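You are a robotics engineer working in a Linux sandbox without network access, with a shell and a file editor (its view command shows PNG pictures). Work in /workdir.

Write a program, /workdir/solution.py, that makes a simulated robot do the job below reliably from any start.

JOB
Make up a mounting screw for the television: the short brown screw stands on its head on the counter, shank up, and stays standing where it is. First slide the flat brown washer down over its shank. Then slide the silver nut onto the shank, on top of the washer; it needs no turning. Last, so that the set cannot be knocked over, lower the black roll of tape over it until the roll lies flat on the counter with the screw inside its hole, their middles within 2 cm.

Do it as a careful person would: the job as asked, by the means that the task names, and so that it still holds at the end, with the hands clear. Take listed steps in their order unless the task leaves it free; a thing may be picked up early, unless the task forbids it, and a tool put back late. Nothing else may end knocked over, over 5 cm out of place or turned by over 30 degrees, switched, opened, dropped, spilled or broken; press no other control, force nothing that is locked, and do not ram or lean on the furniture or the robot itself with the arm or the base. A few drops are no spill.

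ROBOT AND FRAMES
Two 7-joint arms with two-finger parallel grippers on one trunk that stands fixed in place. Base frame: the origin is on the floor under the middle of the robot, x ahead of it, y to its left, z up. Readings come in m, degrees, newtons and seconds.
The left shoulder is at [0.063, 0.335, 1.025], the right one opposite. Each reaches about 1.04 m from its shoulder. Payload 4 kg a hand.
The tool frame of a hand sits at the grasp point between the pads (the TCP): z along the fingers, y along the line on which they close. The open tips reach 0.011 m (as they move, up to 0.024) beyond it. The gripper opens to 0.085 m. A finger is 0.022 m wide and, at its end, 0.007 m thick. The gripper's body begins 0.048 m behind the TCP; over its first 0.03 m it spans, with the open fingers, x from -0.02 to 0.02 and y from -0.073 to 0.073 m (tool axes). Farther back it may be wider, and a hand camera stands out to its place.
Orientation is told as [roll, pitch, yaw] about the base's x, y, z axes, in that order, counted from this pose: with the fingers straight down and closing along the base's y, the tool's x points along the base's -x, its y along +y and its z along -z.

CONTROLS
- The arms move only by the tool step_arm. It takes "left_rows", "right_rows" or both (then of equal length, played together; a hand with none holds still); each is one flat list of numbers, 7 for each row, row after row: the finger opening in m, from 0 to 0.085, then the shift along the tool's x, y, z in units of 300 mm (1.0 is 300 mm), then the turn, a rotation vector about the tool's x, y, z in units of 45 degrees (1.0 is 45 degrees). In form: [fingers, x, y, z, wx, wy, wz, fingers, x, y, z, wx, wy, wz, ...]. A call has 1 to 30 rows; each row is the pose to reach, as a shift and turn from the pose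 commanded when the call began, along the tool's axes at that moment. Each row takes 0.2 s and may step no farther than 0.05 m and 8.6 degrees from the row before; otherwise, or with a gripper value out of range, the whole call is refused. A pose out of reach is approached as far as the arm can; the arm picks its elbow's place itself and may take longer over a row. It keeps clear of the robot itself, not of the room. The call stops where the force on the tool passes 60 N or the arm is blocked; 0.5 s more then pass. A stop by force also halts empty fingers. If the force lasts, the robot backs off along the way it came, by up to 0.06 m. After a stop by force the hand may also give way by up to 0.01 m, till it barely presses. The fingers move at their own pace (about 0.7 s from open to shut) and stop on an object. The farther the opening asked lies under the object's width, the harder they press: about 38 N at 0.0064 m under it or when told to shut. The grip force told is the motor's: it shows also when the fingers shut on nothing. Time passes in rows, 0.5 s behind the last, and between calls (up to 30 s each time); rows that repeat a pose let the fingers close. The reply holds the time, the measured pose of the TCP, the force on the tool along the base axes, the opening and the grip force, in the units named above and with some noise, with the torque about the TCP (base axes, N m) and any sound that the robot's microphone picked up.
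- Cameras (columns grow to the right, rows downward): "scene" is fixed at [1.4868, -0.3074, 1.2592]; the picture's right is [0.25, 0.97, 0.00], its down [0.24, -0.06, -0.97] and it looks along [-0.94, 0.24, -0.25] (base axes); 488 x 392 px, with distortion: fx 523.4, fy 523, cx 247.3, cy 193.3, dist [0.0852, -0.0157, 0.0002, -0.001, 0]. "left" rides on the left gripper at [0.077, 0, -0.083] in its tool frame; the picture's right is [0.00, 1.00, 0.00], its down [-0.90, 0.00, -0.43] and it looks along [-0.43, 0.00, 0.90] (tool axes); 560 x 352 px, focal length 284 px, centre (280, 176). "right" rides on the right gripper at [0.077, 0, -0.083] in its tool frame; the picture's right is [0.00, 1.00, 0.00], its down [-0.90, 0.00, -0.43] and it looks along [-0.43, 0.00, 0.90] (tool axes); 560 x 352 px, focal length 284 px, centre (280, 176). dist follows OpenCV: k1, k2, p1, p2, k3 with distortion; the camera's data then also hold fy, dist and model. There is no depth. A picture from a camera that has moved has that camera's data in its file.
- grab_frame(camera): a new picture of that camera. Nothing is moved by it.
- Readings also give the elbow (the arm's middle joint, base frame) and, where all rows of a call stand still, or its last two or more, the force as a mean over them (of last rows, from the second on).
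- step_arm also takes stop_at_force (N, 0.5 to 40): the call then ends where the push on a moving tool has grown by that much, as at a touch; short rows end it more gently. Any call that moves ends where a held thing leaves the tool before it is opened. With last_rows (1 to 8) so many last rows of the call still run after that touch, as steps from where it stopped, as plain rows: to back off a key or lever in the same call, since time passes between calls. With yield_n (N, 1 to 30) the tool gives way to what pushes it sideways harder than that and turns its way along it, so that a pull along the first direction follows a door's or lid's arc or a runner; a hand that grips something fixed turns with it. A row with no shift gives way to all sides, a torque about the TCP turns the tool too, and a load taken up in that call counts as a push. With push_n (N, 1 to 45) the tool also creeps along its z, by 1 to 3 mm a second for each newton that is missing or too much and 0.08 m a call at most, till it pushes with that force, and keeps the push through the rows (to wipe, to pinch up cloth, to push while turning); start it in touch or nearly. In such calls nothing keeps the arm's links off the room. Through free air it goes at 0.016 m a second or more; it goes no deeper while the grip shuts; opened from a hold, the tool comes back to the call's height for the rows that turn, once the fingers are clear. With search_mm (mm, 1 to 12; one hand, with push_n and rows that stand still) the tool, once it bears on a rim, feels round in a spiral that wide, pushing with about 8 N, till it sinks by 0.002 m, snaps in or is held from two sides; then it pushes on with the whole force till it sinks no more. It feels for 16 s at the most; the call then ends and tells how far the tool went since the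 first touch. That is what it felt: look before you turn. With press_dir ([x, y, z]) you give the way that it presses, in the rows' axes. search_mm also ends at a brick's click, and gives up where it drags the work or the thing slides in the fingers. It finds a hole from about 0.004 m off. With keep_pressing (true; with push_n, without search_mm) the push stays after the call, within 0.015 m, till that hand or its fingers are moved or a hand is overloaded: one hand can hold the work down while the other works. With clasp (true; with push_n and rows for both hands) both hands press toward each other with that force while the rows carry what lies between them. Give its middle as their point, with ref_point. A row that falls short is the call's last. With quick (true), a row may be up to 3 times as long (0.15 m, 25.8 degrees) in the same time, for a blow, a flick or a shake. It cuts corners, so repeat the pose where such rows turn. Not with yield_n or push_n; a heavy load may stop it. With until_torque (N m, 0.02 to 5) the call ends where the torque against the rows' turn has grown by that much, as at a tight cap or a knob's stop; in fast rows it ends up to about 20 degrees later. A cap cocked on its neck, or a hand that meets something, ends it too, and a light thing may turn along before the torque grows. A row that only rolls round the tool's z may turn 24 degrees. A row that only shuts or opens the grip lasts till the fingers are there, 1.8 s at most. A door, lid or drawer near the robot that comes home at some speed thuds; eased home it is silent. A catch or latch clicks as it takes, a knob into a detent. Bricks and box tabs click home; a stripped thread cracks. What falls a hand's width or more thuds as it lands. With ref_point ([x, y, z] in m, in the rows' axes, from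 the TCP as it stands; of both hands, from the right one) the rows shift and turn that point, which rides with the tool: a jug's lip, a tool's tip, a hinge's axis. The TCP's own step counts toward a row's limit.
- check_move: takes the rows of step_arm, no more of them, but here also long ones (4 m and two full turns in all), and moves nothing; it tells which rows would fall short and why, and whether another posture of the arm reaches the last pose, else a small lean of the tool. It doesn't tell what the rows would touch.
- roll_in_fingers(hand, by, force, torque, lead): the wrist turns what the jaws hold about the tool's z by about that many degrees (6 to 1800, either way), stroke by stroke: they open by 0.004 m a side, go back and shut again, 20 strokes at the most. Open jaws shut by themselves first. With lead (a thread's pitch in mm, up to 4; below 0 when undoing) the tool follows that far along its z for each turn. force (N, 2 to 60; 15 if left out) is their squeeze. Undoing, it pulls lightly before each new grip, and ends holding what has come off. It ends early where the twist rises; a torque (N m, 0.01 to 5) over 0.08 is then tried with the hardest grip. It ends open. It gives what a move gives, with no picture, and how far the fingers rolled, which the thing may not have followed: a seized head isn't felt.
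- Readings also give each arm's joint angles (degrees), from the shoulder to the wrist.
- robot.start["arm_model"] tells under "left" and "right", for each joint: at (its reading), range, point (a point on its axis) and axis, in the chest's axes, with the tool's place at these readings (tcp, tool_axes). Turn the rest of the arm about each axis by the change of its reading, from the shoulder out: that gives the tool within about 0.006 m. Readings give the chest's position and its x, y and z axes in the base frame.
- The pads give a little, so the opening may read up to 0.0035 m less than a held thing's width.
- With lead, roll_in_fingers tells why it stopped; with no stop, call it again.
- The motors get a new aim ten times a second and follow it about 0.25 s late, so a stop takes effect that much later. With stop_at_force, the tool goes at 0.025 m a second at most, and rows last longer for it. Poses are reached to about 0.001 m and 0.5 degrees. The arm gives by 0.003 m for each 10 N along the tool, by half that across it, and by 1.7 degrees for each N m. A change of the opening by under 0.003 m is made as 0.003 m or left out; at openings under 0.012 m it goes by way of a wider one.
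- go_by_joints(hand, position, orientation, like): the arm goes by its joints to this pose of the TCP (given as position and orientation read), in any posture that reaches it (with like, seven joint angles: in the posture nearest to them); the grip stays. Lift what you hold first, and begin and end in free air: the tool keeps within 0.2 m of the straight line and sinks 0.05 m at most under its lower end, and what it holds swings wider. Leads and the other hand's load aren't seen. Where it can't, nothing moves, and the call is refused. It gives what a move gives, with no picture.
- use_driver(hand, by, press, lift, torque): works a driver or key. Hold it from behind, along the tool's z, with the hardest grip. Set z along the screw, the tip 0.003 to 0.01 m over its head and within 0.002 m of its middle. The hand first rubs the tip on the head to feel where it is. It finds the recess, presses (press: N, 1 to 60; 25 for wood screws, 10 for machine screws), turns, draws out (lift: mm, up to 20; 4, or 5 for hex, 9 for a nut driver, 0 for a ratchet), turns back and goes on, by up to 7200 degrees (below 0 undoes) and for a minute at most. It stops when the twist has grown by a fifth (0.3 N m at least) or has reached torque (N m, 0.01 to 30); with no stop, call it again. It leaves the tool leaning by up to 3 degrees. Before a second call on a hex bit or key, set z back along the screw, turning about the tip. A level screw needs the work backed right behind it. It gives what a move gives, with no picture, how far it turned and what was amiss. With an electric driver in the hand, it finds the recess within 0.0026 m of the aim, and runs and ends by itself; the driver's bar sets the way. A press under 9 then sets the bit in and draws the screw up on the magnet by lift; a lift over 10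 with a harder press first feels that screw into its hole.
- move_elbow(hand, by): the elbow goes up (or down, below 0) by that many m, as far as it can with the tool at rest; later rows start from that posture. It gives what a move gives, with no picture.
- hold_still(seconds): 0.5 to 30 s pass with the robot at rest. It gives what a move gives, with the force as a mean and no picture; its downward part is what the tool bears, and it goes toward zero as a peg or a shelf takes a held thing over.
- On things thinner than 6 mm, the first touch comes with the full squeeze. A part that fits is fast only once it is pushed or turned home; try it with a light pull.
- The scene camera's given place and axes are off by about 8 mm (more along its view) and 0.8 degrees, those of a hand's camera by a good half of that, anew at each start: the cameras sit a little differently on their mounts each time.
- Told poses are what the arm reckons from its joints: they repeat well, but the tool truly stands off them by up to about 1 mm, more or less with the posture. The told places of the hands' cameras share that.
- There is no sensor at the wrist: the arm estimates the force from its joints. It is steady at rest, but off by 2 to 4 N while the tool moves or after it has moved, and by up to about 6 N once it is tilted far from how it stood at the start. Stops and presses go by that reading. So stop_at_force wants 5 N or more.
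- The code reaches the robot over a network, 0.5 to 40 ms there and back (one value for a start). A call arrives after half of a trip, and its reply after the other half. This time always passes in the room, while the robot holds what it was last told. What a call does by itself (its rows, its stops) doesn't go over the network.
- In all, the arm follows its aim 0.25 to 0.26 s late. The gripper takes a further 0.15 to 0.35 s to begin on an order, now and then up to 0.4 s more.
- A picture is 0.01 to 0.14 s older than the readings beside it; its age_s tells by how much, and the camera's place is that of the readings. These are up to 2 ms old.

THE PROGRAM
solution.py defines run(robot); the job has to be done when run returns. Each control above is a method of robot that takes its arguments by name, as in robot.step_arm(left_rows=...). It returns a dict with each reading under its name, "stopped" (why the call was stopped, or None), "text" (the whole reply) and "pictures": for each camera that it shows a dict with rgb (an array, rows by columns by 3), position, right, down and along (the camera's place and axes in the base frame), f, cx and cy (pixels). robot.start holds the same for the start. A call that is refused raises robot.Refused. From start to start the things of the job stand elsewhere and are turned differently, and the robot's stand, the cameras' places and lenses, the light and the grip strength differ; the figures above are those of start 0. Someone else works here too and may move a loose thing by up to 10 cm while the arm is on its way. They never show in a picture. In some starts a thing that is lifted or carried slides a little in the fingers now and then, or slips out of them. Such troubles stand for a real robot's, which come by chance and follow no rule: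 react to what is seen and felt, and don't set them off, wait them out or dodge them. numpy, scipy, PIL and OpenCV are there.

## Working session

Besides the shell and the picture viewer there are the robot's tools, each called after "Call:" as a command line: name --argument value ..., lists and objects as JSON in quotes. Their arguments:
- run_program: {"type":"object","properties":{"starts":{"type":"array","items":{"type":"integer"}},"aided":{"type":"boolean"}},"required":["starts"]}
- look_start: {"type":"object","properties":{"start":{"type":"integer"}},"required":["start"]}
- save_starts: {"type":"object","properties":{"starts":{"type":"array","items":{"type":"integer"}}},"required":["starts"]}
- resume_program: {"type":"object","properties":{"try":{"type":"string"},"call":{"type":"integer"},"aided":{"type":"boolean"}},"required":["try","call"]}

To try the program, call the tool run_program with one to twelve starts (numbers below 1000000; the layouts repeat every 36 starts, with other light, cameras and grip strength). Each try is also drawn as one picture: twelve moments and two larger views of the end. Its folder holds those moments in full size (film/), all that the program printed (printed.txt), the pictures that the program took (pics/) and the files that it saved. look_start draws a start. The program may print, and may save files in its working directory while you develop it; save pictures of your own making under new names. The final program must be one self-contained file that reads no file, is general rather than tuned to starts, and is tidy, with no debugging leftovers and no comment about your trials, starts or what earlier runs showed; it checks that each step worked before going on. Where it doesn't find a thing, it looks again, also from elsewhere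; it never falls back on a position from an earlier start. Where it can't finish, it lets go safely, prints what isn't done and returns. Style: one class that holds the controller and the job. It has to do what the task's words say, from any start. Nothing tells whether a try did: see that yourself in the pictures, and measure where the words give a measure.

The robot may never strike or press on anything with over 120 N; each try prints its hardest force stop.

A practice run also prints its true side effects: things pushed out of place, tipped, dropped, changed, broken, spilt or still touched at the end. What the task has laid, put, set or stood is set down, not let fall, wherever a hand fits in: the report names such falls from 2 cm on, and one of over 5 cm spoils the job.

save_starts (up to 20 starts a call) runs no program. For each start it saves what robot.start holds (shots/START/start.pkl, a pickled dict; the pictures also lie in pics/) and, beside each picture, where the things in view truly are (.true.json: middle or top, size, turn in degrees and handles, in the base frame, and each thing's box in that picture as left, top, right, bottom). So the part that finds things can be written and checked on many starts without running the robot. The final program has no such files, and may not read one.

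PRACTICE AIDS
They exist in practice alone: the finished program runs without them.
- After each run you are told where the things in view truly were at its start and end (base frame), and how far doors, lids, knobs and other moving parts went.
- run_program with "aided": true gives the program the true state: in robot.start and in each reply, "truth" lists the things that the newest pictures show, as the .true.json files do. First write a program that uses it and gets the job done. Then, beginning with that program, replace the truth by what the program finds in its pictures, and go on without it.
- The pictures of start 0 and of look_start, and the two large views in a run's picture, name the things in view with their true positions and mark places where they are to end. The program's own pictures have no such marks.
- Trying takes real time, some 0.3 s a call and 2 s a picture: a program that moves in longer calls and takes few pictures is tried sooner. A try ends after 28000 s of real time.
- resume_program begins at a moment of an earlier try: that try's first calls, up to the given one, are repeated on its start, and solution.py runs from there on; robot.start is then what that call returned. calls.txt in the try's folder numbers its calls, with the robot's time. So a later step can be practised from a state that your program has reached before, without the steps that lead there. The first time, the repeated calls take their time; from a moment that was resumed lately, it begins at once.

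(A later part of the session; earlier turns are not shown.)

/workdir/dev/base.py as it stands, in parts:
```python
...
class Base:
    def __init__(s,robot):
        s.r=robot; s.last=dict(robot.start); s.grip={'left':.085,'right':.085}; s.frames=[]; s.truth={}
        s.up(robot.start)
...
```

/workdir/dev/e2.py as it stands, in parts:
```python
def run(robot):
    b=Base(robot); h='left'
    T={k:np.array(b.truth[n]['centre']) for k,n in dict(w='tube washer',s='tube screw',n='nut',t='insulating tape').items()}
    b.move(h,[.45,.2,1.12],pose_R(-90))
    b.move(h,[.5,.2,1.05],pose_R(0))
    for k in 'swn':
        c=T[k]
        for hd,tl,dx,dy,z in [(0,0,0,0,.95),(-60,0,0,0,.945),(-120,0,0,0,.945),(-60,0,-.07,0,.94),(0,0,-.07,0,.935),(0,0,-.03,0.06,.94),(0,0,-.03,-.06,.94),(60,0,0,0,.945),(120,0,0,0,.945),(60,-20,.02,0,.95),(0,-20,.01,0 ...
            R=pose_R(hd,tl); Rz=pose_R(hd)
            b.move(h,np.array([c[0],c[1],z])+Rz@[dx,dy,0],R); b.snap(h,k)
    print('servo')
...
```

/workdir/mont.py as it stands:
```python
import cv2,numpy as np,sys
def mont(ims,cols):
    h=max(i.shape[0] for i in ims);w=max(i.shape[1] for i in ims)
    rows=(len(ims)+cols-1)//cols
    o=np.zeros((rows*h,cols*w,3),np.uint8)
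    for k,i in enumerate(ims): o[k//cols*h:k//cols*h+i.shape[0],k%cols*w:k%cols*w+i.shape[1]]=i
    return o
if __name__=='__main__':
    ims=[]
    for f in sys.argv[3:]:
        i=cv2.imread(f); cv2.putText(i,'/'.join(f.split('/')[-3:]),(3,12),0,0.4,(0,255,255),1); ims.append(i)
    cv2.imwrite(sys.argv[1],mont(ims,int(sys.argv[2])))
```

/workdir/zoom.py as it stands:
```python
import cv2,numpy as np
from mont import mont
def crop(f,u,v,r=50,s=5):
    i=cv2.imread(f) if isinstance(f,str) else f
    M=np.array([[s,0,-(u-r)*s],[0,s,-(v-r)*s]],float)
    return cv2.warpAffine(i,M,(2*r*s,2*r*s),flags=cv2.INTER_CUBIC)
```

```bash
cd /workdir; sed 's/ j \[[^]]*\]//; s/: the force on.*got//' runs/006_start0/printed.txt | grep -v "^move left.*0.9[5-9].*None" | cut -c1-170; python3 -c "
from zoom import *
import pickle
F=pickle.load(open('runs/006_start0/frames.pkl','rb'))
def proj(f,X):
    d=np.array(X)-f['position']; z=d@f['along']; return f['cx']+f['f']*(d@f['right'])/z, f['cy']+f['f']*(d@f['down'])/z,z
ims=[]
for i,f in enumerate(F):
    u,v,z=proj(f,[.501,.189,.915])
    im=cv2.cvtColor(f['rgb'],cv2.COLOR_RGB2BGR)
    c=crop(im,u,v,40,4);cv2.putText(c,str(i)+f['tag'],(3,14),0,.5,(0,255,255)); ims.append(c)
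cv2.imwrite('view/a.png',mont(ims,5))"
```

```text
move left [0.45 0.2  1.12] -> [0.4503, 0.2005, 1.1197] [0.1, -0.1, 90.2] F [0.6, -0.9, -0.3] w 0.0853 0.2 None [] 3.0
move right [ 0.45 -0.2   1.12] -> [0.4495, -0.2, 1.1198] [-0.2, -0.1, -89.8] F [1.4, 0.1, 2.3] w 0.0853 0.0 None [] 8.8
move right [ 0.5  -0.05  1.  ] -> [0.501, -0.0502, 1.0004] [0.2, 29.8, -90.1] F [1.9, -0.8, 3.2] w 0.0853 0.0 None [] 10.5
move right [0.5  0.02 0.95] -> [0.5007, 0.0197, 0.9503] [0.0, 70.3, -90.0] F [3.5, 0.7, 4.7] w 0.0853 0.1 None [] 12.3
move left [0.606  0.1167 0.93  ] -> [0.6064, 0.1161, 0.9286] [0.1, 0.0, -179.9] F [-0.6, -0.5, -1.1] w 0.0364 0.0 None [] 15.7
move left [0.606  0.1167 0.915 ] -> [0.6059, 0.1162, 0.9229] [0.1, 0.0, -179.9] F [0.0, 0.1, -0.2] w 0.0364 0.7 stopped in row 6 (left hand) [] 17.4
move left [0.606  0.1167 0.9237] -> [0.6062, 0.1174, 0.9238] [0.1, 0.1, -179.9] F [-0.7, -1.4, -1.5] w 0.0364 0.1 None [] 18.2
move left [0.6062 0.1174 0.9238] -> [0.6064, 0.1169, 0.9245] [-0.4, 0.2, -179.9] F [-0.3, -2.8, 0.5] w 0.026 37.0 None [] 20.0
move left [0.6064 0.1169 0.9245] -> [0.6064, 0.117, 0.9245] [-0.4, 0.2, -179.9] F [-0.2, -2.8, 1.0] w 0.026 36.6 None [] 20.8
off [-0.0004  0.    ] 0.9245
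--- offset (0, 0)
move left [0.5014 0.1888 0.9455] -> [0.5019, 0.1886, 0.946] [0.2, -0.1, -179.8] F [-0.2, 0.1, 1.8] w 0.026 36.4 None [] 27.0
height 0.0215 [0.0, 0.06, 0.06]
move left [0.5014 0.1888 0.9425] -> [0.5017, 0.1887, 0.9461] [0.2, 0.1, 179.9] F [-0.1, -0.6, 0.1] w 0.026 36.6 stopped in row 2 (left hand) [] 28.1
height 0.0216 [0.23, 0.1, -0.05]
{'name': 'tube screw', 'centre': [0.501, 0.189, 0.911], 'size': [0.021, 0.021, 0.022], 'yaw': -90.0, 'tilt': 0, 'foot_top_z': [0.9, 0.922]}
--- offset (0.0007, 0)
move left [0.5021 0.1888 0.9495] -> [0.5015, 0.1883, 0.9494] [-0.4, -0.2, 179.9] F [-0.7, -0.7, -1.2] w 0.026 36.7 None [] 31.6
move left [0.5021 0.1888 0.9455] -> [0.5021, 0.1893, 0.9463] [0.3, 0.2, 180.0] F [-0.9, 0.8, 1.8] w 0.026 36.6 None [] 32.5
height 0.0218 [0.06, -0.09, -0.04]
move left [0.5021 0.1888 0.9425] -> [0.5023, 0.189, 0.9463] [0.1, -0.3, 179.9] F [-0.4, 1.0, 0.5] w 0.026 36.1 stopped in row 2 (left hand) [] 33.7
height 0.0218 [-0.07, -0.03, -0.04]
{'name': 'tube screw', 'centre': [0.501, 0.189, 0.911], 'size': [0.021, 0.021, 0.022], 'yaw': -90.0, 'tilt': 0, 'foot_top_z': [0.9, 0.922]}
--- offset (0, 0.0012)
move left [0.5014 0.19   0.9455] -> [0.5014, 0.19, 0.9463] [-0.1, 0.2, 179.9] F [0.6, -1.3, -0.5] w 0.026 37.1 stopped in row 3 (left hand) [] 38.6
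height 0.0218 [0.14, 0.22, 0.05]
{'name': 'tube screw', 'centre': [0.501, 0.189, 0.911], 'size': [0.021, 0.021, 0.022], 'yaw': -90.0, 'tilt': 0, 'foot_top_z': [0.9, 0.922]}
--- offset (-0.002, 0)
move left [0.4994 0.1888 0.9495] -> [0.4996, 0.1887, 0.9495] [-0.3, -0.3, -179.6] F [0.2, 0.0, -1.7] w 0.026 36.1 None [] 42.0
move left [0.4994 0.1888 0.9455] -> [0.4996, 0.1888, 0.9463] [0.4, 0.0, 179.8] F [-0.9, -0.3, 0.8] w 0.026 35.9 None [] 43.2
height 0.0218 [0.13, -0.19, 0.04]
move left [0.4994 0.1888 0.9425] -> [0.5004, 0.1886, 0.9462] [0.0, 0.4, 179.9] F [0.2, 0.1, 0.9] w 0.026 36.3 stopped in row 2 (left hand) [] 44.4
height 0.0217 [0.05, -0.01, -0.08]
{'name': 'tube screw', 'centre': [0.502, 0.189, 0.911], 'size': [0.021, 0.021, 0.022], 'yaw': -90.0, 'tilt': 0, 'foot_top_z': [0.9, 0.922]}
--- offset (0, -0.003)
move left [0.5014 0.1858 0.9525] -> [0.5015, 0.1855, 0.9524] [0.3, -0.3, -179.6] F [-0.7, 0.8, -1.2] w 0.0181 0.1 stopped in row 1 (left hand): the held thing left the to
move left [0.5014 0.1858 0.9455] -> [0.5014, 0.186, 0.9449] [0.4, 0.2, 179.9] F [0.5, -0.7, 0.1] w 0.0181 0.0 None [] 49.2
height 0.0204 [0.31, 0.06, 0.03]
move left [0.5014 0.1858 0.9425] -> [0.5016, 0.1855, 0.9429] [-0.2, -0.1, 179.9] F [0.4, 0.1, -0.4] w 0.0181 0.1 None [] 50.1
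height 0.0184 [0.12, 0.05, -0.02]
move left [0.5014 0.1858 0.9395] -> [0.5014, 0.186, 0.9393] [-0.2, -0.1, -179.6] F [2.0, 0.5, -1.6] w 0.0181 0.2 None [] 51.0
height 0.0148 [-0.06, 0.31, -0.1]
move left [0.5014 0.1858 0.9355] -> [0.5016, 0.1861, 0.9351] [0.4, 0.2, 179.9] F [-0.7, 1.1, -1.0] w 0.0181 0.0 None [] 52.0
height 0.0106 [-0.16, -0.1, -0.04]
move left [0.5014 0.1858 0.9265] -> [0.5014, 0.1861, 0.93] [-0.2, -0.1, 179.9] F [-1.1, 0.1, 0.2] w 0.0181 0.1 stopped in row 5 (left hand) [] 53.6
height 0.0055 [0.06, -0.12, -0.02]
{'name': 'tube screw', 'centre': [0.502, 0.188, 0.911], 'size': [0.021, 0.021, 0.022], 'yaw': -90.0, 'tilt': 0, 'foot_top_z': [0.9, 0.922]}
```

View /workdir/view/a.png

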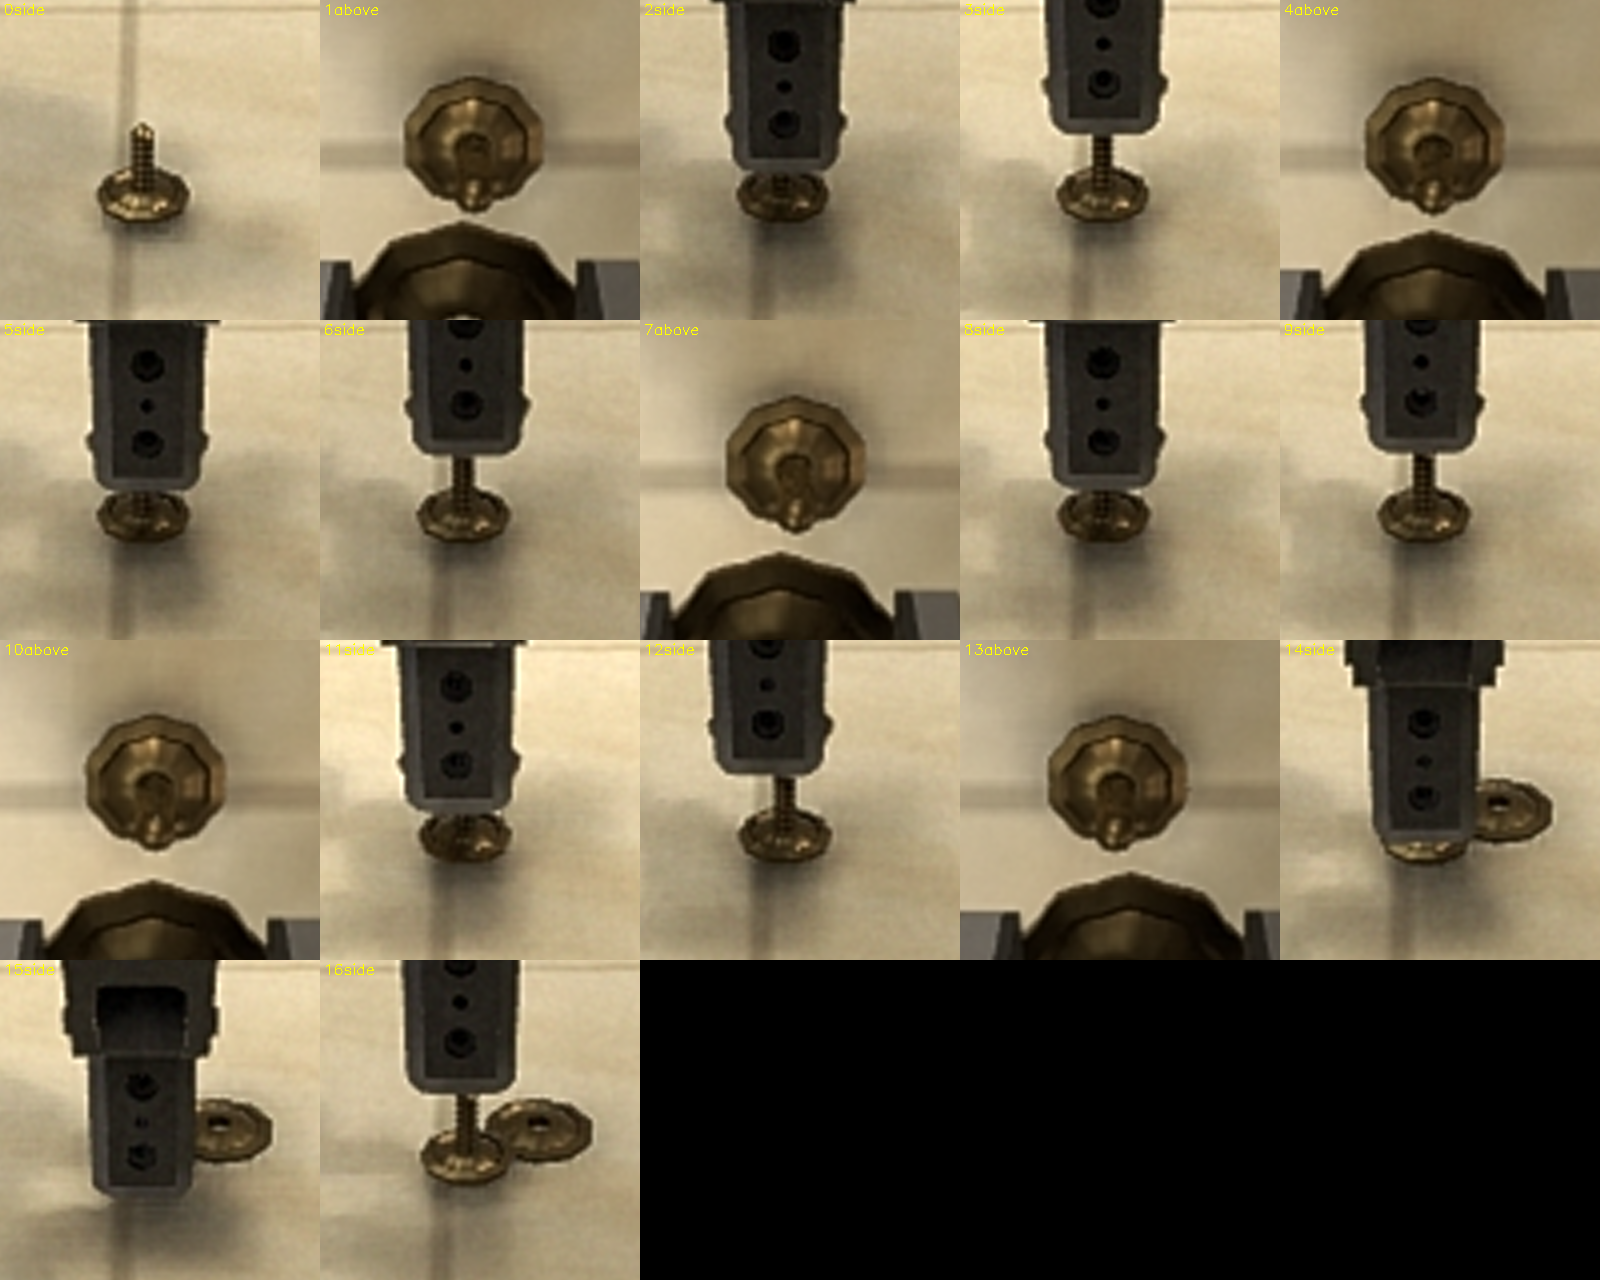

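```bash
cd /workdir; python3 -c "
from zoom import *
import pickle
F=pickle.load(open('runs/006_start0/frames.pkl','rb'))
G=pickle.load(open('runs/004_start0/frames.pkl','rb'))
ims=[]
for i,f in enumerate([G[42]]+F):
    if f['hand']!='left': continue
    im=cv2.cvtColor(f['rgb'],cv2.COLOR_RGB2BGR)
    c=crop(im,278,233,36,8);cv2.putText(c,str(i)+f['tag'],(3,14),0,.5,(0,255,255)); ims.append(c)
cv2.imwrite('view/a.png',mont(ims,3))"
```

```text
(no output)
```

View /workdir/view/a.png

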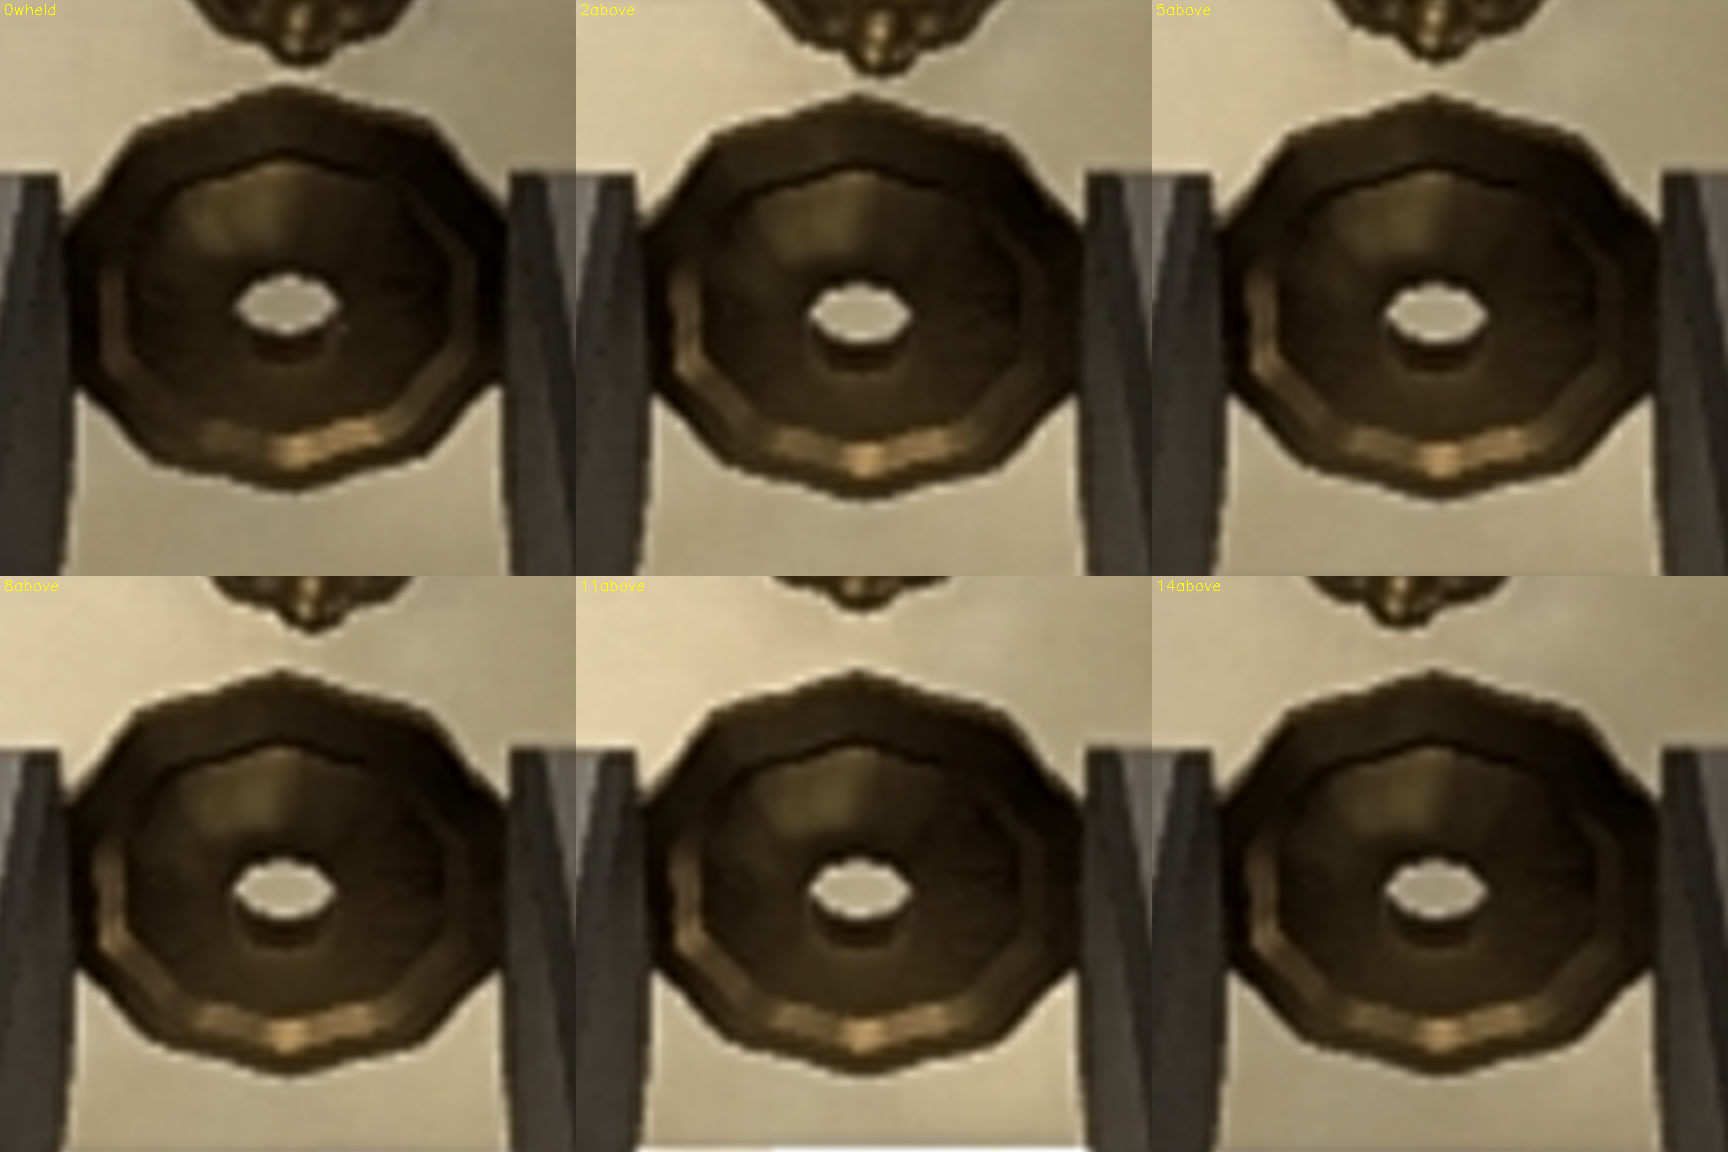

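```bash
cd /workdir; cat > dev/rect.py <<'E'
import pickle,numpy as np,cv2,sys
sys.path.insert(0,'.')
from mont import mont
from scipy.spatial.transform import Rotation as Rot
F=pickle.load(open('runs/004_start0/frames.pkl','rb'))
N=np.array([[0,1,0],[-.9028,0,-.43],[-.43,0,.9028]]).T
c=np.array([0.983,-3.043,1.163,-0.087,-0.031,0.238,-1.114])
def cam(f):
    C=f['R']@N; p=f['p']+f['R']@[.077,0,-.0825]
    return p+C@c[:3]/1000, C@Rot.from_rotvec(c[3:6],degrees=True).as_matrix(), f['f']+c[6]
def proj(K,X):
    d=(X-K[0])@K[1]; return d[...,:2]/d[...,2:]*K[2]+[279.5,175.5]
def rect(f,ctr,z,r=.016,n=400):
    g=np.linspace(-r,r,n); X=np.stack([ctr[0]+g[None,:]+0*g[:,None],ctr[1]-g[:,None]+0*g[None,:],np.full((n,n),z)],-1)
    uv=proj(cam(f),X).astype(np.float32)
    return cv2.remap(cv2.cvtColor(f['rgb'],cv2.COLOR_RGB2BGR),uv[...,0],uv[...,1],cv2.INTER_CUBIC)
ims=[]
for i in [24,25,26,28,29,31,32,34]:
    im=rect(F[i],(.4892,.0612),.908); 
    cv2.circle(im,(200,200),int(4*12.5),(0,255,0),1); cv2.circle(im,(200,200),int(8*12.5),(0,255,0),1)
    ims.append(im)
for i in [12,14,16,20]:
    im=rect(F[i],(.605996,.116729),.9025); cv2.circle(im,(200,200),int(2.85*12.5),(0,255,0),1); ims.append(im)
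for i in [0,2,4,9]:
    im=rect(F[i],(.501015,.18879),.919); cv2.circle(im,(200,200),int(2.5*12.5),(0,255,0),1); ims.append(im)
cv2.imwrite('view/a.png',mont(ims,4))
E
python3 dev/rect.py
```

```text
(no output)
```

View /workdir/view/a.png

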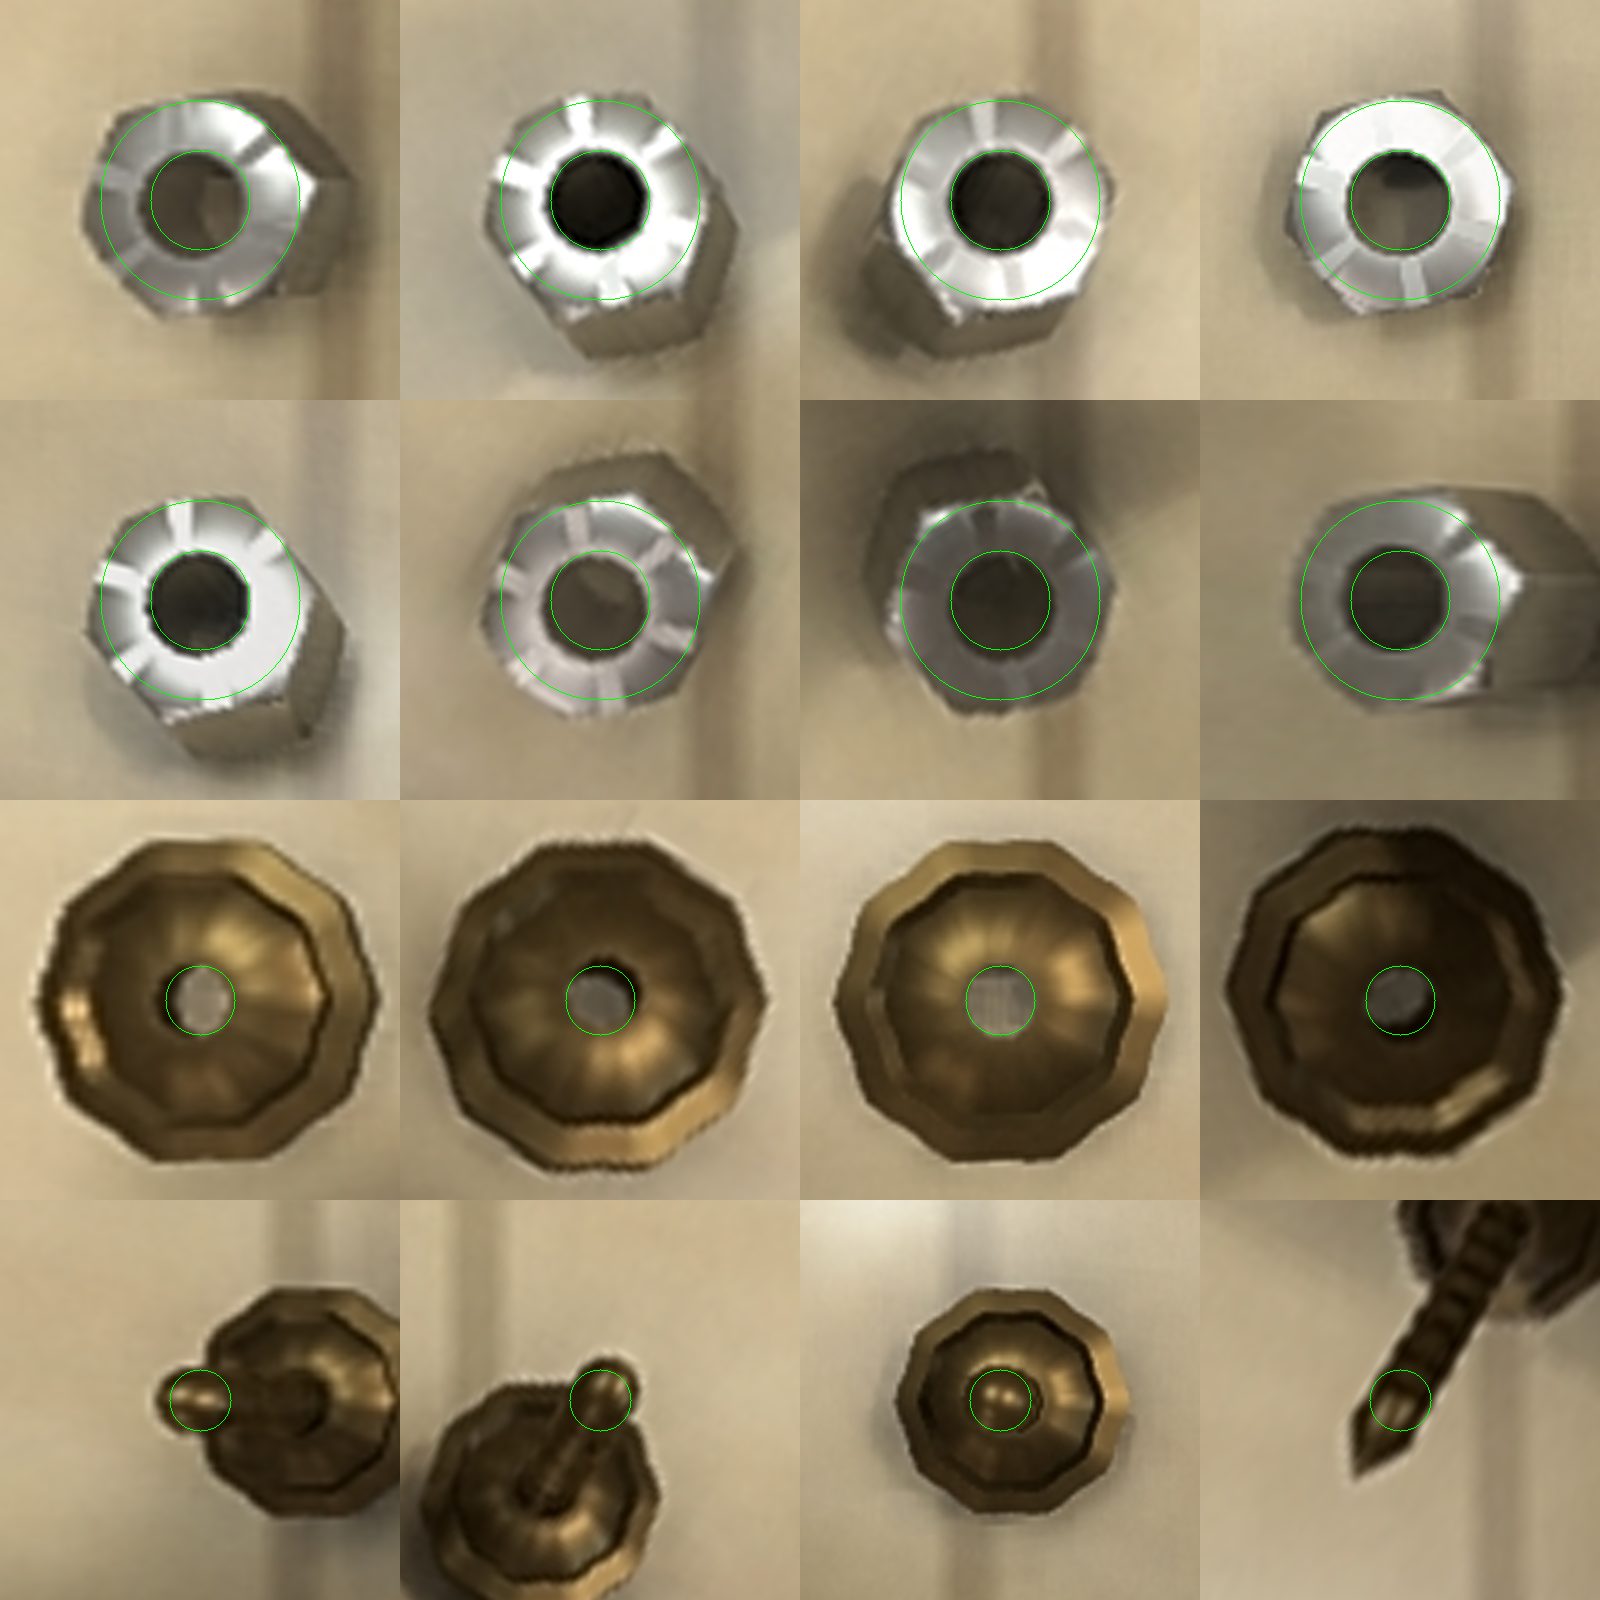

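```bash
cd /workdir; cat > dev/head.py <<'E'
"""Slide a washer and a nut onto a standing screw, then lay a roll of tape round it."""
from types import SimpleNamespace

import cv2
import numpy as np
from scipy.optimize import least_squares
from scipy.spatial.transform import Rotation

MM = 0.001
UP = np.array([0.0, 0.0, 1.0])
COUNTER = 0.9
SHOULDER = {"left": np.array([0.063, 0.335, 1.025]), "right": np.array([0.063, -0.335, 1.025])}
MOUNT_PLACE = np.array([0.077, 0.0, -0.0825])
MOUNT_AXES = np.array([[0.0, 1.0, 0.0], [-0.9028, 0.0, -0.43], [-0.43, 0.0, 0.9028]]).T
RADIUS = {"screw": 10.5 * MM, "washer": 13.2 * MM, "nut": 9.0 * MM, "tape": 31.0 * MM}
LOBES = {"screw": 10, "washer": 10, "nut": 6, "tape": 1, "stack": 10}
E
cat > dev/vision.py <<'E'

    # ------------------------------------------------------------------ pictures

    @staticmethod
    def turn(axis, degrees):
        return Rotation.from_euler(axis, degrees, degrees=True).as_matrix()

    def make_view(self, hand, picture, place, axes):
        """Bundle a hand camera's picture with the pose that the tool had for it."""
        image = cv2.GaussianBlur(picture["rgb"].astype(np.float32), (0, 0), 0.6)
        red, blue = image[::4, ::4, 0], image[::4, ::4, 2]
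        bright = red > np.median(red)
        return SimpleNamespace(
            hand=hand, rgb=picture["rgb"], image=image, place=place, axes=axes, f=picture["f"],
            centre=np.array([picture["cx"], picture["cy"]]) - 0.5,
            tint=float(np.median(blue[bright] / red[bright])) if bright.any() else 1.0)

    def camera(self, view, mount=None):
        """Place and axes of the camera; mount is its shift (m) and turn (rad) on the hand."""
        mount = self.mount[view.hand] if mount is None else mount
        return (view.place + view.axes @ (MOUNT_PLACE + mount[:3]),
                view.axes @ MOUNT_AXES @ Rotation.from_rotvec(mount[3:]).as_matrix())

    def project(self, view, points, mount=None):
        eye, axes = self.camera(view, mount)
        local = (points - eye) @ axes
        return local[..., :2] / np.maximum(local[..., 2:], 1e-3) * view.f + view.centre

    @staticmethod
    def sample(image, pixels):
        flat = pixels.reshape(-1, pixels.shape[-2], 2).astype(np.float32)
        colours = cv2.remap(image, flat, None, cv2.INTER_LINEAR, borderMode=cv2.BORDER_REPLICATE)
        return colours.reshape(pixels.shape[:-1] + (3,))

    @staticmethod
    def model(kind, eye, tint):
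        """The edges that a part shows to an eye, in mm from the middle of its underside.

        Each is (points, which of them are in sight, the colour change on crossing outward).
        """
        angle = np.arange(90) * 2 * np.pi / 90
        bearing = np.arctan2(eye[1], eye[0])
        facing, aside = np.cos(angle - bearing), np.abs(np.sin(angle - bearing))
        everywhere = np.ones(angle.size, bool)
        blue, light = np.array([0.0, 0.0, 1.5]), np.full(3, 0.4)
        grey = np.array([-tint, 0.0, 1.0]) * 3.0

        def ring(radius, near, far):
            return np.c_[radius * np.cos(angle), radius * np.sin(angle), np.where(facing > 0, near, far)]

        def clear_of_shank(radius):
            return (facing > 0) | (radius * aside > 4.0)

        def shank(floor, radius):
            side = np.array([-np.sin(bearing), np.cos(bearing), 0.0]) * 2.5
            rise = np.linspace(8.0, 20.5, 14)[:, None] * UP
            for points in (rise[::-1] - side, rise + side):
                behind = points + (points - eye) * ((points[:, 2] - floor) / (eye[2] - points[:, 2]))[:, None]
                yield points, np.hypot(behind[:, 0], behind[:, 1]) > radius + 1.0, blue

        rim = 13.16 + 0.305 * np.cos(10 * angle)
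        if kind == "washer":
            return [(ring(rim, 0.4, 1.8), everywhere, blue),
                    (ring(2.8, 2.5, 0.5)[::3], (aside < 0.8)[::3], -blue)]
        if kind == "stack":
            return [(ring(rim, 0.4, 1.8), clear_of_shank(rim), blue)]
        if kind == "screw":
            head = 10.46 + 0.23 * np.cos(10 * angle)
            return [(ring(head, 3.76, 5.33), clear_of_shank(head), blue), *shank(5.33, 10.5)]
        if kind == "nut":
            flats = np.minimum(8.3 / np.cos(angle % (np.pi / 3) - np.pi / 6), 9.4)
            return [(ring(flats, 7.6, 7.6), everywhere, -grey),
                    (ring(4.1, 8.0, 8.0)[::2], everywhere[::2], grey + 0.3 * light)]
        return [(ring(31.0, 0.5, 19.0), everywhere, light),
                (ring(20.0, 19.0, 19.0), everywhere, -light)]

    def trace(self, view, kind, place, axes, gap):
        """The model's edge points in sight, with their pixels, normals and colour changes."""
        eye = axes.T @ (self.camera(view)[0] - place) / MM
        rows = []
        for points, shown, change in self.model(kind, eye, view.tint):
            world = place + points * MM @ axes.T
            pixels = self.project(view, world)
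            along = np.gradient(pixels, axis=0)
            normals = np.c_[-along[:, 1], along[:, 0]] / (np.hypot(*along.T)[:, None] + 1e-9)
            shown = shown & (pixels > 3).all(1) & (pixels < np.array(view.image.shape[1::-1]) - 4).all(1)
            if gap:
                shown = shown & (np.abs((world - view.place) @ view.axes[:, 1]) < gap / 2 - 1.5 * MM)
            rows.append(np.c_[points * MM, pixels, normals, np.tile(change, (len(points), 1))][shown])
        return np.split(np.vstack(rows), [3, 5, 7], axis=1)

    def contrast(self, view, pixels, normals, change):
        """The colour step across the normals, and the same measured against the brightness there."""
        outer, inner = self.sample(view.image, pixels + 0.75 * normals), self.sample(view.image, pixels - 0.75 * normals)
        step = ((outer - inner) * change).sum(-1)
        return step, step / ((outer + inner).mean(-1) / 2 + 20)

    def find_edges(self, view, pixels, normals, change, reach):
        """For each model point, how far along its normal the picture's edge lies, and how strong it is."""
        offsets = np.arange(-reach - 0.5, reach + 0.51, 0.25)
        step, strength = self.contrast(view, pixels + offsets[:, None, None] * normals, normals, change)
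        columns = np.arange(len(pixels))
        best = np.argmax((strength * (1 - 0.3 * (offsets[:, None] / reach) ** 2))[1:-1], axis=0) + 1
        for _ in range(3):
            climb = np.argmax([step[best + k, columns] for k in (-1, 0, 1)], axis=0) - 1
            best = np.clip(best + climb, 1, len(offsets) - 2)
        low, top, high = (step[best + k, columns] for k in (-1, 0, 1))
        between = np.clip((high - low) / (2 * np.maximum(2 * top - low - high, 1e-6)), -1, 1)
        return offsets[best] + 0.25 * between, strength[best, columns]

    def fit(self, view, kind, place, axes=np.eye(3), window=4 * MM, freedom=(1, 1, 0, 0, 0, 1), frame=np.eye(3),
            gap=None):
        """Fit a part's model to a picture, starting within window of place.

        freedom tells how far it may shift (m) and turn (rad) along the axes of frame, and gap is
        the opening of the fingers if they hold it. The score is the share of its edges that were found.
        """
        place = np.array(place, float)
        result = SimpleNamespace(kind=kind, place=place, axes=axes, score=0.0, view=view)
        eye, eye_axes = self.camera(view)
        scale = view.f / max((place - eye) @ eye_axes[:, 2], 0.02)
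        _, pixels, normals, change = self.trace(view, kind, place, axes, gap)
        if len(pixels) < 30:
            return result
        if window:
            steps = np.arange(-window, window + 1e-6, min(1.2 * MM, 1.2 / scale))
            shifts = np.stack(np.meshgrid(steps, steps, 0.0), -1).reshape(-1, 3)
            moved = self.project(view, place + shifts) - self.project(view, place)
            strength = self.contrast(view, pixels[::2] + moved[:, None], normals[::2], change[::2])[1]
            place = place + shifts[np.argmax(np.tanh(strength / 0.25).mean(1))]
        freedom = np.maximum(freedom, 1e-7)
        total = np.zeros(6)
        for stage, reach in enumerate((3.0, 2.0, 1.5, 1.25, 1.0)):
            if stage == 1 and window and LOBES[kind] > 1:
                turns = [axes @ self.turn("z", 360 / LOBES[kind] * k / 8) for k in range(8)]
                axes = max(turns, key=lambda a: np.tanh(
                    self.contrast(view, *self.trace(view, kind, place, a, gap)[1:])[1] / 0.25).sum())
            points, pixels, normals, change = self.trace(view, kind, place, axes, gap)
            if len(pixels) < 30:
                return result
            offset, strength = self.find_edges(view, pixels, normals, change, reach)
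            arms = points @ axes.T
            motions = [np.broadcast_to(a, arms.shape) for a in frame.T] + [np.cross(a, arms) for a in frame.T]
            slopes = np.array([((self.project(view, place + arms + 1e-5 * m) - pixels) * normals).sum(1) / 1e-5
                               for m in motions]).T * freedom
            step = np.zeros(6)
            for _ in range(4):
                weight = np.clip(strength / 0.2, 0, 1) / (1 + ((offset - slopes @ step) / (0.3 * reach)) ** 2) ** 2
                weighted = slopes.T * weight
                step = np.linalg.solve(weighted @ slopes + np.eye(6), weighted @ offset - total)
            total += step
            place = place + frame @ (step * freedom)[:3]
            axes = Rotation.from_rotvec(frame @ (step * freedom)[3:]).as_matrix() @ axes
        _, pixels, normals, change = self.trace(view, kind, place, axes, gap)
        if len(pixels) >= 30:
            offset, strength = self.find_edges(view, pixels, normals, change, 2.0)
            hits = np.clip(strength / 0.06 - 0.5, 0, 1) * (np.abs(offset) < 0.5 + 0.2 * MM * scale)
            result.place, result.axes, result.score = place, axes, float(hits.mean())
        return result

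    def candidates(self, view, kind):
        """Places on the counter where the picture shows a spot of the part's colour and size."""
        size = RADIUS[kind]
        cell = size / 10
        eye, axes = self.camera(view)
        extent = min(1.4 * (eye[2] - COUNTER), 0.45)
        middle = eye + axes[:, 2] * (COUNTER - eye[2]) / axes[2, 2]
        steps = np.arange(-extent, extent, cell)
        level = COUNTER + {"screw": 5, "washer": 1, "nut": 8, "tape": 15}[kind] * MM
        grid = np.stack(np.broadcast_arrays(middle[0] + steps[:, None], middle[1] + steps, level), -1)
        pixels = self.project(view, grid)
        inside = (pixels > 0).all(-1) & (pixels < view.image.shape[1::-1]).all(-1)
        inside &= (grid[..., :2] > WORK_AREA[0]).all(-1) & (grid[..., :2] < WORK_AREA[1]).all(-1)
        top = self.sample(view.image, pixels)
        ground = cv2.medianBlur(np.clip(top, 0, 255).astype(np.uint8), 55).astype(np.float32)
        red, _, blue = np.moveaxis(np.log((top + 8) / (ground + 8)), -1, 0)
        if kind == "nut":
            look = np.clip((blue - red) / 0.2, -1, 1)
        elif kind == "tape":
            look = np.clip(-red / 0.7, 0, 1) - np.clip((red - blue) / 0.3, 0, 1)
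        else:
            look = np.minimum(np.clip(-blue / 0.6, 0, 1), np.clip((red - blue) / 0.15, 0, 1))
        distance = np.hypot(*np.mgrid[-17:18, -17:18])
        disc = (distance < 9.5) & (distance > (6.5 if kind == "tape" else 3))
        halo = (distance > 12) & (distance < 17)
        response = (cv2.filter2D(look, -1, disc / disc.sum()) - cv2.filter2D(np.abs(look), -1, halo / halo.sum()))
        response *= inside
        peaks = np.argwhere((response == cv2.dilate(response, np.ones((15, 15)))) & (response > 0.12))
        return [np.r_[grid[i, j, :2], COUNTER] for i, j in sorted(peaks, key=lambda p: -response[tuple(p)])[:5]]

    def detect(self, view, kind):
        """Fits of the part at the picture's candidates, the best first."""
        fits = [self.fit(view, kind, place, window=0.3 * RADIUS[kind]) for place in self.candidates(view, kind)]
        return sorted(fits, key=lambda f: -f.score)
E
sed -i 's/^RADIUS = /WORK_AREA = np.array([[0.28, -0.52], [1.03, 0.52]])\nRADIUS = /' dev/head.py
cat > dev/vlib.py <<'E'
import pickle,json,sys,time
src=open('/workdir/dev/head.py').read()+'\n\nclass V:\n    def __init__(self):\n        self.mount={"left":np.zeros(6),"right":np.zeros(6)}\n'+open('/workdir/dev/vision.py').read()
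exec(src)
np.set_printoptions(suppress=True,precision=2,linewidth=200)
NAMES={'screw':'tube screw','washer':'tube washer','nut':'nut','tape':'insulating tape'}
def ori2R(o): return Rotation.from_euler('xyz',o,degrees=True).as_matrix()@np.diag([-1.,1,-1])
def draw(v,fit,s=5,r=40,gap=None):
    view=fit.view
    u,w=v.project(view,fit.place+[0,0,.005])
    im=cv2.cvtColor(view.rgb,cv2.COLOR_RGB2BGR)
    M=np.array([[s,0,-(u-r)*s],[0,s,-(w-r)*s]],float)
    c=cv2.warpAffine(im,M,(int(2*r*s),int(2*r*s)),flags=cv2.INTER_CUBIC)
    _,px,n,ch=v.trace(view,fit.kind,fit.place,fit.axes,gap)
    for p in px: cv2.circle(c,tuple(int(round(x)) for x in M@[*p,1]),1,(0,255,0),-1)
    cv2.putText(c,f'{fit.kind} {fit.score:.2f}',(3,14),0,.5,(0,255,255))
    return c
E
cat > dev/t_detect.py <<'E'
exec(open('/workdir/dev/vlib.py').read())
import glob
v=V(); st={k:[] for k in NAMES}; t0=time.time()
for d in sorted(glob.glob('shots/*'),key=lambda p:int(p.split('/')[1])):
    s=pickle.load(open(d+'/start.pkl','rb'))
    for h in ('left','right'):
        th={t['name']:t for t in json.load(open(f'{d}/pics/000_{h}.true.json'))['things']}
        view=v.make_view(h,s['pictures'][h],np.array(s[h+'_position']),ori2R(s[h+'_orientation']))
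        for k,n in NAMES.items():
            c=np.array(th[n]['centre']); u,w=v.project(view,c)
            vis=15<u<545 and 15<w<335 and not (w>215 and abs(u-280)>(85 if k!='tape' else 75))
            fits=v.detect(view,k)
            good=[f.score for f in fits if np.linalg.norm(f.place[:2]-c[:2])<.012]
            bad=[(round(f.score,2),f.place[:2].round(2).tolist()) for f in fits if np.linalg.norm(f.place[:2]-c[:2])>=.012]
            st[k].append((vis,max(good,default=0),max(bad,default=(0,0)),d,h))
print(time.time()-t0)
for k,r in st.items():
    print(k,'true',np.sort([x[1] for x in r if x[0]])); print('  false',sorted([x[2] for x in r],key=lambda x:-x[0])[:8])
    print('  low',[(x[3],x[4],round(x[1],2)) for x in r if x[0] and x[1]<.6])
E
python3 dev/t_detect.py
```

```text
62.54656624794006
screw true [0.   0.   0.53 0.56 0.58 0.58 0.58 0.61 0.62 0.62 0.62 0.63 0.65 0.66 0.67 0.72 0.75 0.78 0.8  0.8  0.8  0.81 0.82 0.83 0.83 0.85 0.86 0.86 0.87 0.89 0.9  0.94 0.94 0.96 0.97 0.97 0.98 0.99 0.99
 0.99 1.   1.   1.   1.  ]
  false [(0.96, [0.52, 0.22]), (0.8, [0.79, 0.25]), (0.78, [0.49, 0.18]), (0.77, [0.78, 0.26]), (0.73, [0.78, 0.25]), (0.72, [0.77, 0.2]), (0.7, [0.43, 0.04]), (0.66, [0.52, 0.25])]
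  low [('shots/1', 'left', 0.58), ('shots/7', 'left', 0), ('shots/16', 'right', 0.58), ('shots/24', 'left', 0.58), ('shots/26', 'right', 0.53), ('shots/31', 'left', 0), ('shots/35', 'right', 0.56)]
washer true [0.   0.55 0.64 0.65 0.65 0.65 0.66 0.66 0.68 0.69 0.69 0.72 0.76 0.78 0.8  0.81 0.81 0.81 0.81 0.88 0.89 0.89 0.89 0.9  0.9  0.92 0.94 0.94 0.94 0.95 0.96 0.97 0.98 0.99 1.   1.   1.   1.  ]
  false [(0.9, [0.79, 0.2]), (0.87, [0.69, 0.3]), (0.82, [0.79, 0.26]), (0.64, [0.79, 0.31]), (0.61, [0.6, 0.11]), (0.61, [0.79, 0.26]), (0.61, [0.79, 0.25]), (0.61, [0.83, 0.21])]
  low [('shots/7', 'left', 0.55), ('shots/31', 'left', 0)]
nut true [0.   0.   0.   0.   0.54 0.59 0.6  0.6  0.61 0.62 0.62 0.63 0.63 0.64 0.64 0.65 0.66 0.67 0.67 0.67 0.67 0.68 0.68 0.69 0.69 0.7  0.71 0.73 0.73 0.73 0.74 0.77 0.77 0.77 0.77 0.79 0.8  0.8  0.81
 0.84 0.84 0.84 0.85 0.87]
  false [(0.89, [0.69, -0.02]), (0.81, [0.48, -0.25]), (0.74, [0.37, 0.21]), (0.72, [0.51, 0.08]), (0.7, [0.75, 0.12]), (0.69, [0.67, -0.0]), (0.68, [0.85, -0.26]), (0.63, [0.56, 0.05])]
  low [('shots/4', 'left', 0.54), ('shots/6', 'right', 0.59), ('shots/17', 'left', 0), ('shots/17', 'right', 0), ('shots/19', 'right', 0), ('shots/21', 'right', 0)]
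tape true [0.   0.48 0.49 0.56 0.57 0.57 0.62 0.62 0.7  0.74 0.75 0.76 0.78 0.89 0.96]
  false [(0.72, [0.77, -0.23]), (0.6, [0.84, 0.16]), (0.56, [0.83, 0.11]), (0.53, [0.76, -0.22]), (0.49, [0.8, -0.32]), (0.48, [0.84, 0.21]), (0.44, [0.71, -0.36]), (0.43, [0.84, 0.07])]
  low [('shots/10', 'right', 0.57), ('shots/12', 'right', 0.56), ('shots/13', 'right', 0.48), ('shots/24', 'right', 0), ('shots/28', 'right', 0.49), ('shots/35', 'right', 0.57)]
```

```bash
cd /workdir; cat > dev/t_close.py <<'E'
exec(open('/workdir/dev/vlib.py').read())
sys.path.insert(0,'.'); from mont import mont
v=V(); v.mount['left']=np.r_[np.array([-3.043,0.983,1.163])@np.array([[0,1,0],[0,0,0],[0,0,0]])*0,0,0,0]
c=np.array([0.983,-3.043,1.163,-0.087,-0.031,0.238])
v.mount['left']=np.r_[MOUNT_AXES@c[:3]/1000,np.radians(c[3:])]
F=pickle.load(open('runs/004_start0/frames.pkl','rb')); ims=[]
for i,f in enumerate(F):
    k={'s':'screw','w':'washer','n':'nut','t':'tape'}[f['tag'][0]]
    view=v.make_view(f['hand'],f,f['p'],f['R'])
    if len(f['tag'])>1: continue
    fit=v.detect(view,k)[0]
    print(i,k,fit.place*1000,round(fit.score,2),(np.degrees(np.arctan2(fit.axes[1,0],fit.axes[0,0]))%(360/LOBES[k])).round(1))
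    if i%12 in (0,2,4,5,9) or i in (52,56): ims.append(draw(v,fit,4,45) if k!='tape' else draw(v,fit,2,90))
cv2.imwrite('view/a.png',mont(ims,5))
E
python3 dev/t_close.py
```

```text
0 screw [501.15 188.67 900.  ] 1.0 0.4
1 screw [500.93 188.78 900.  ] 0.99 35.6
2 screw [500.93 188.51 900.  ] 0.99 35.6
3 screw [500.96 189.15 900.  ] 0.89 36.0
4 screw [500.83 188.79 900.  ] 0.96 35.9
5 screw [501.   188.44 900.  ] 0.96 0.7
6 screw [501.02 188.99 900.  ] 1.0 35.9
7 screw [501.35 188.95 900.  ] 1.0 35.6
8 screw [500.88 189.2  900.  ] 1.0 0.6
9 screw [500.88 188.57 900.  ] 1.0 1.2
10 screw [501.05 188.84 900.  ] 1.0 0.0
11 screw [501.03 188.76 900.  ] 1.0 0.0
12 washer [605.93 116.7  900.  ] 0.99 1.2
13 washer [606.04 116.43 900.  ] 0.92 0.5
14 washer [606.21 116.74 900.  ] 0.98 0.4
15 washer [605.86 116.87 900.  ] 0.91 0.8
16 washer [605.91 116.64 900.  ] 0.96 0.7
17 washer [605.96 116.8  900.  ] 0.99 0.8
18 washer [605.96 116.94 900.  ] 1.0 1.2
19 washer [605.9  116.86 900.  ] 1.0 1.3
20 washer [605.87 116.69 900.  ] 1.0 0.9
21 washer [606.14 116.85 900.  ] 0.85 0.6
22 washer [605.97 116.86 900.  ] 0.94 1.3
23 washer [605.9  116.74 900.  ] 0.99 0.7
24 nut [488.71  60.71 900.  ] 0.73 7.9
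25 nut [488.96  61.1  900.  ] 0.72 18.4
26 nut [489.24  60.87 900.  ] 0.79 6.9
27 nut [488.76  60.88 900.  ] 0.87 13.0
28 nut [489.02  60.89 900.  ] 0.84 7.5
29 nut [488.97  60.6  900.  ] 0.73 26.7
30 nut [488.77  61.02 900.  ] 0.87 8.8
31 nut [488.82  60.6  900.  ] 0.84 10.7
32 nut [489.17  60.94 900.  ] 0.87 14.7
33 nut [489.12  60.85 900.  ] 0.9 13.7
34 nut [488.86  61.22 900.  ] 0.77 7.3
35 nut [489.13  60.92 900.  ] 0.77 3.8
52 tape [ 746.62 -251.95  900.  ] 0.62 1.7
53 tape [ 746.35 -251.95  900.  ] 0.61 8.3
54 tape [ 747.11 -255.    900.  ] 0.63 358.0
55 tape [ 743.64 -250.52  900.  ] 0.67 3.8
56 tape [ 746.26 -252.32  900.  ] 0.53 6.6
57 tape [ 745.44 -252.65  900.  ] 0.76 2.2
58 tape [ 745.68 -251.4   900.  ] 0.66 350.3
59 tape [ 746.63 -252.16  900.  ] 0.64 4.4
```

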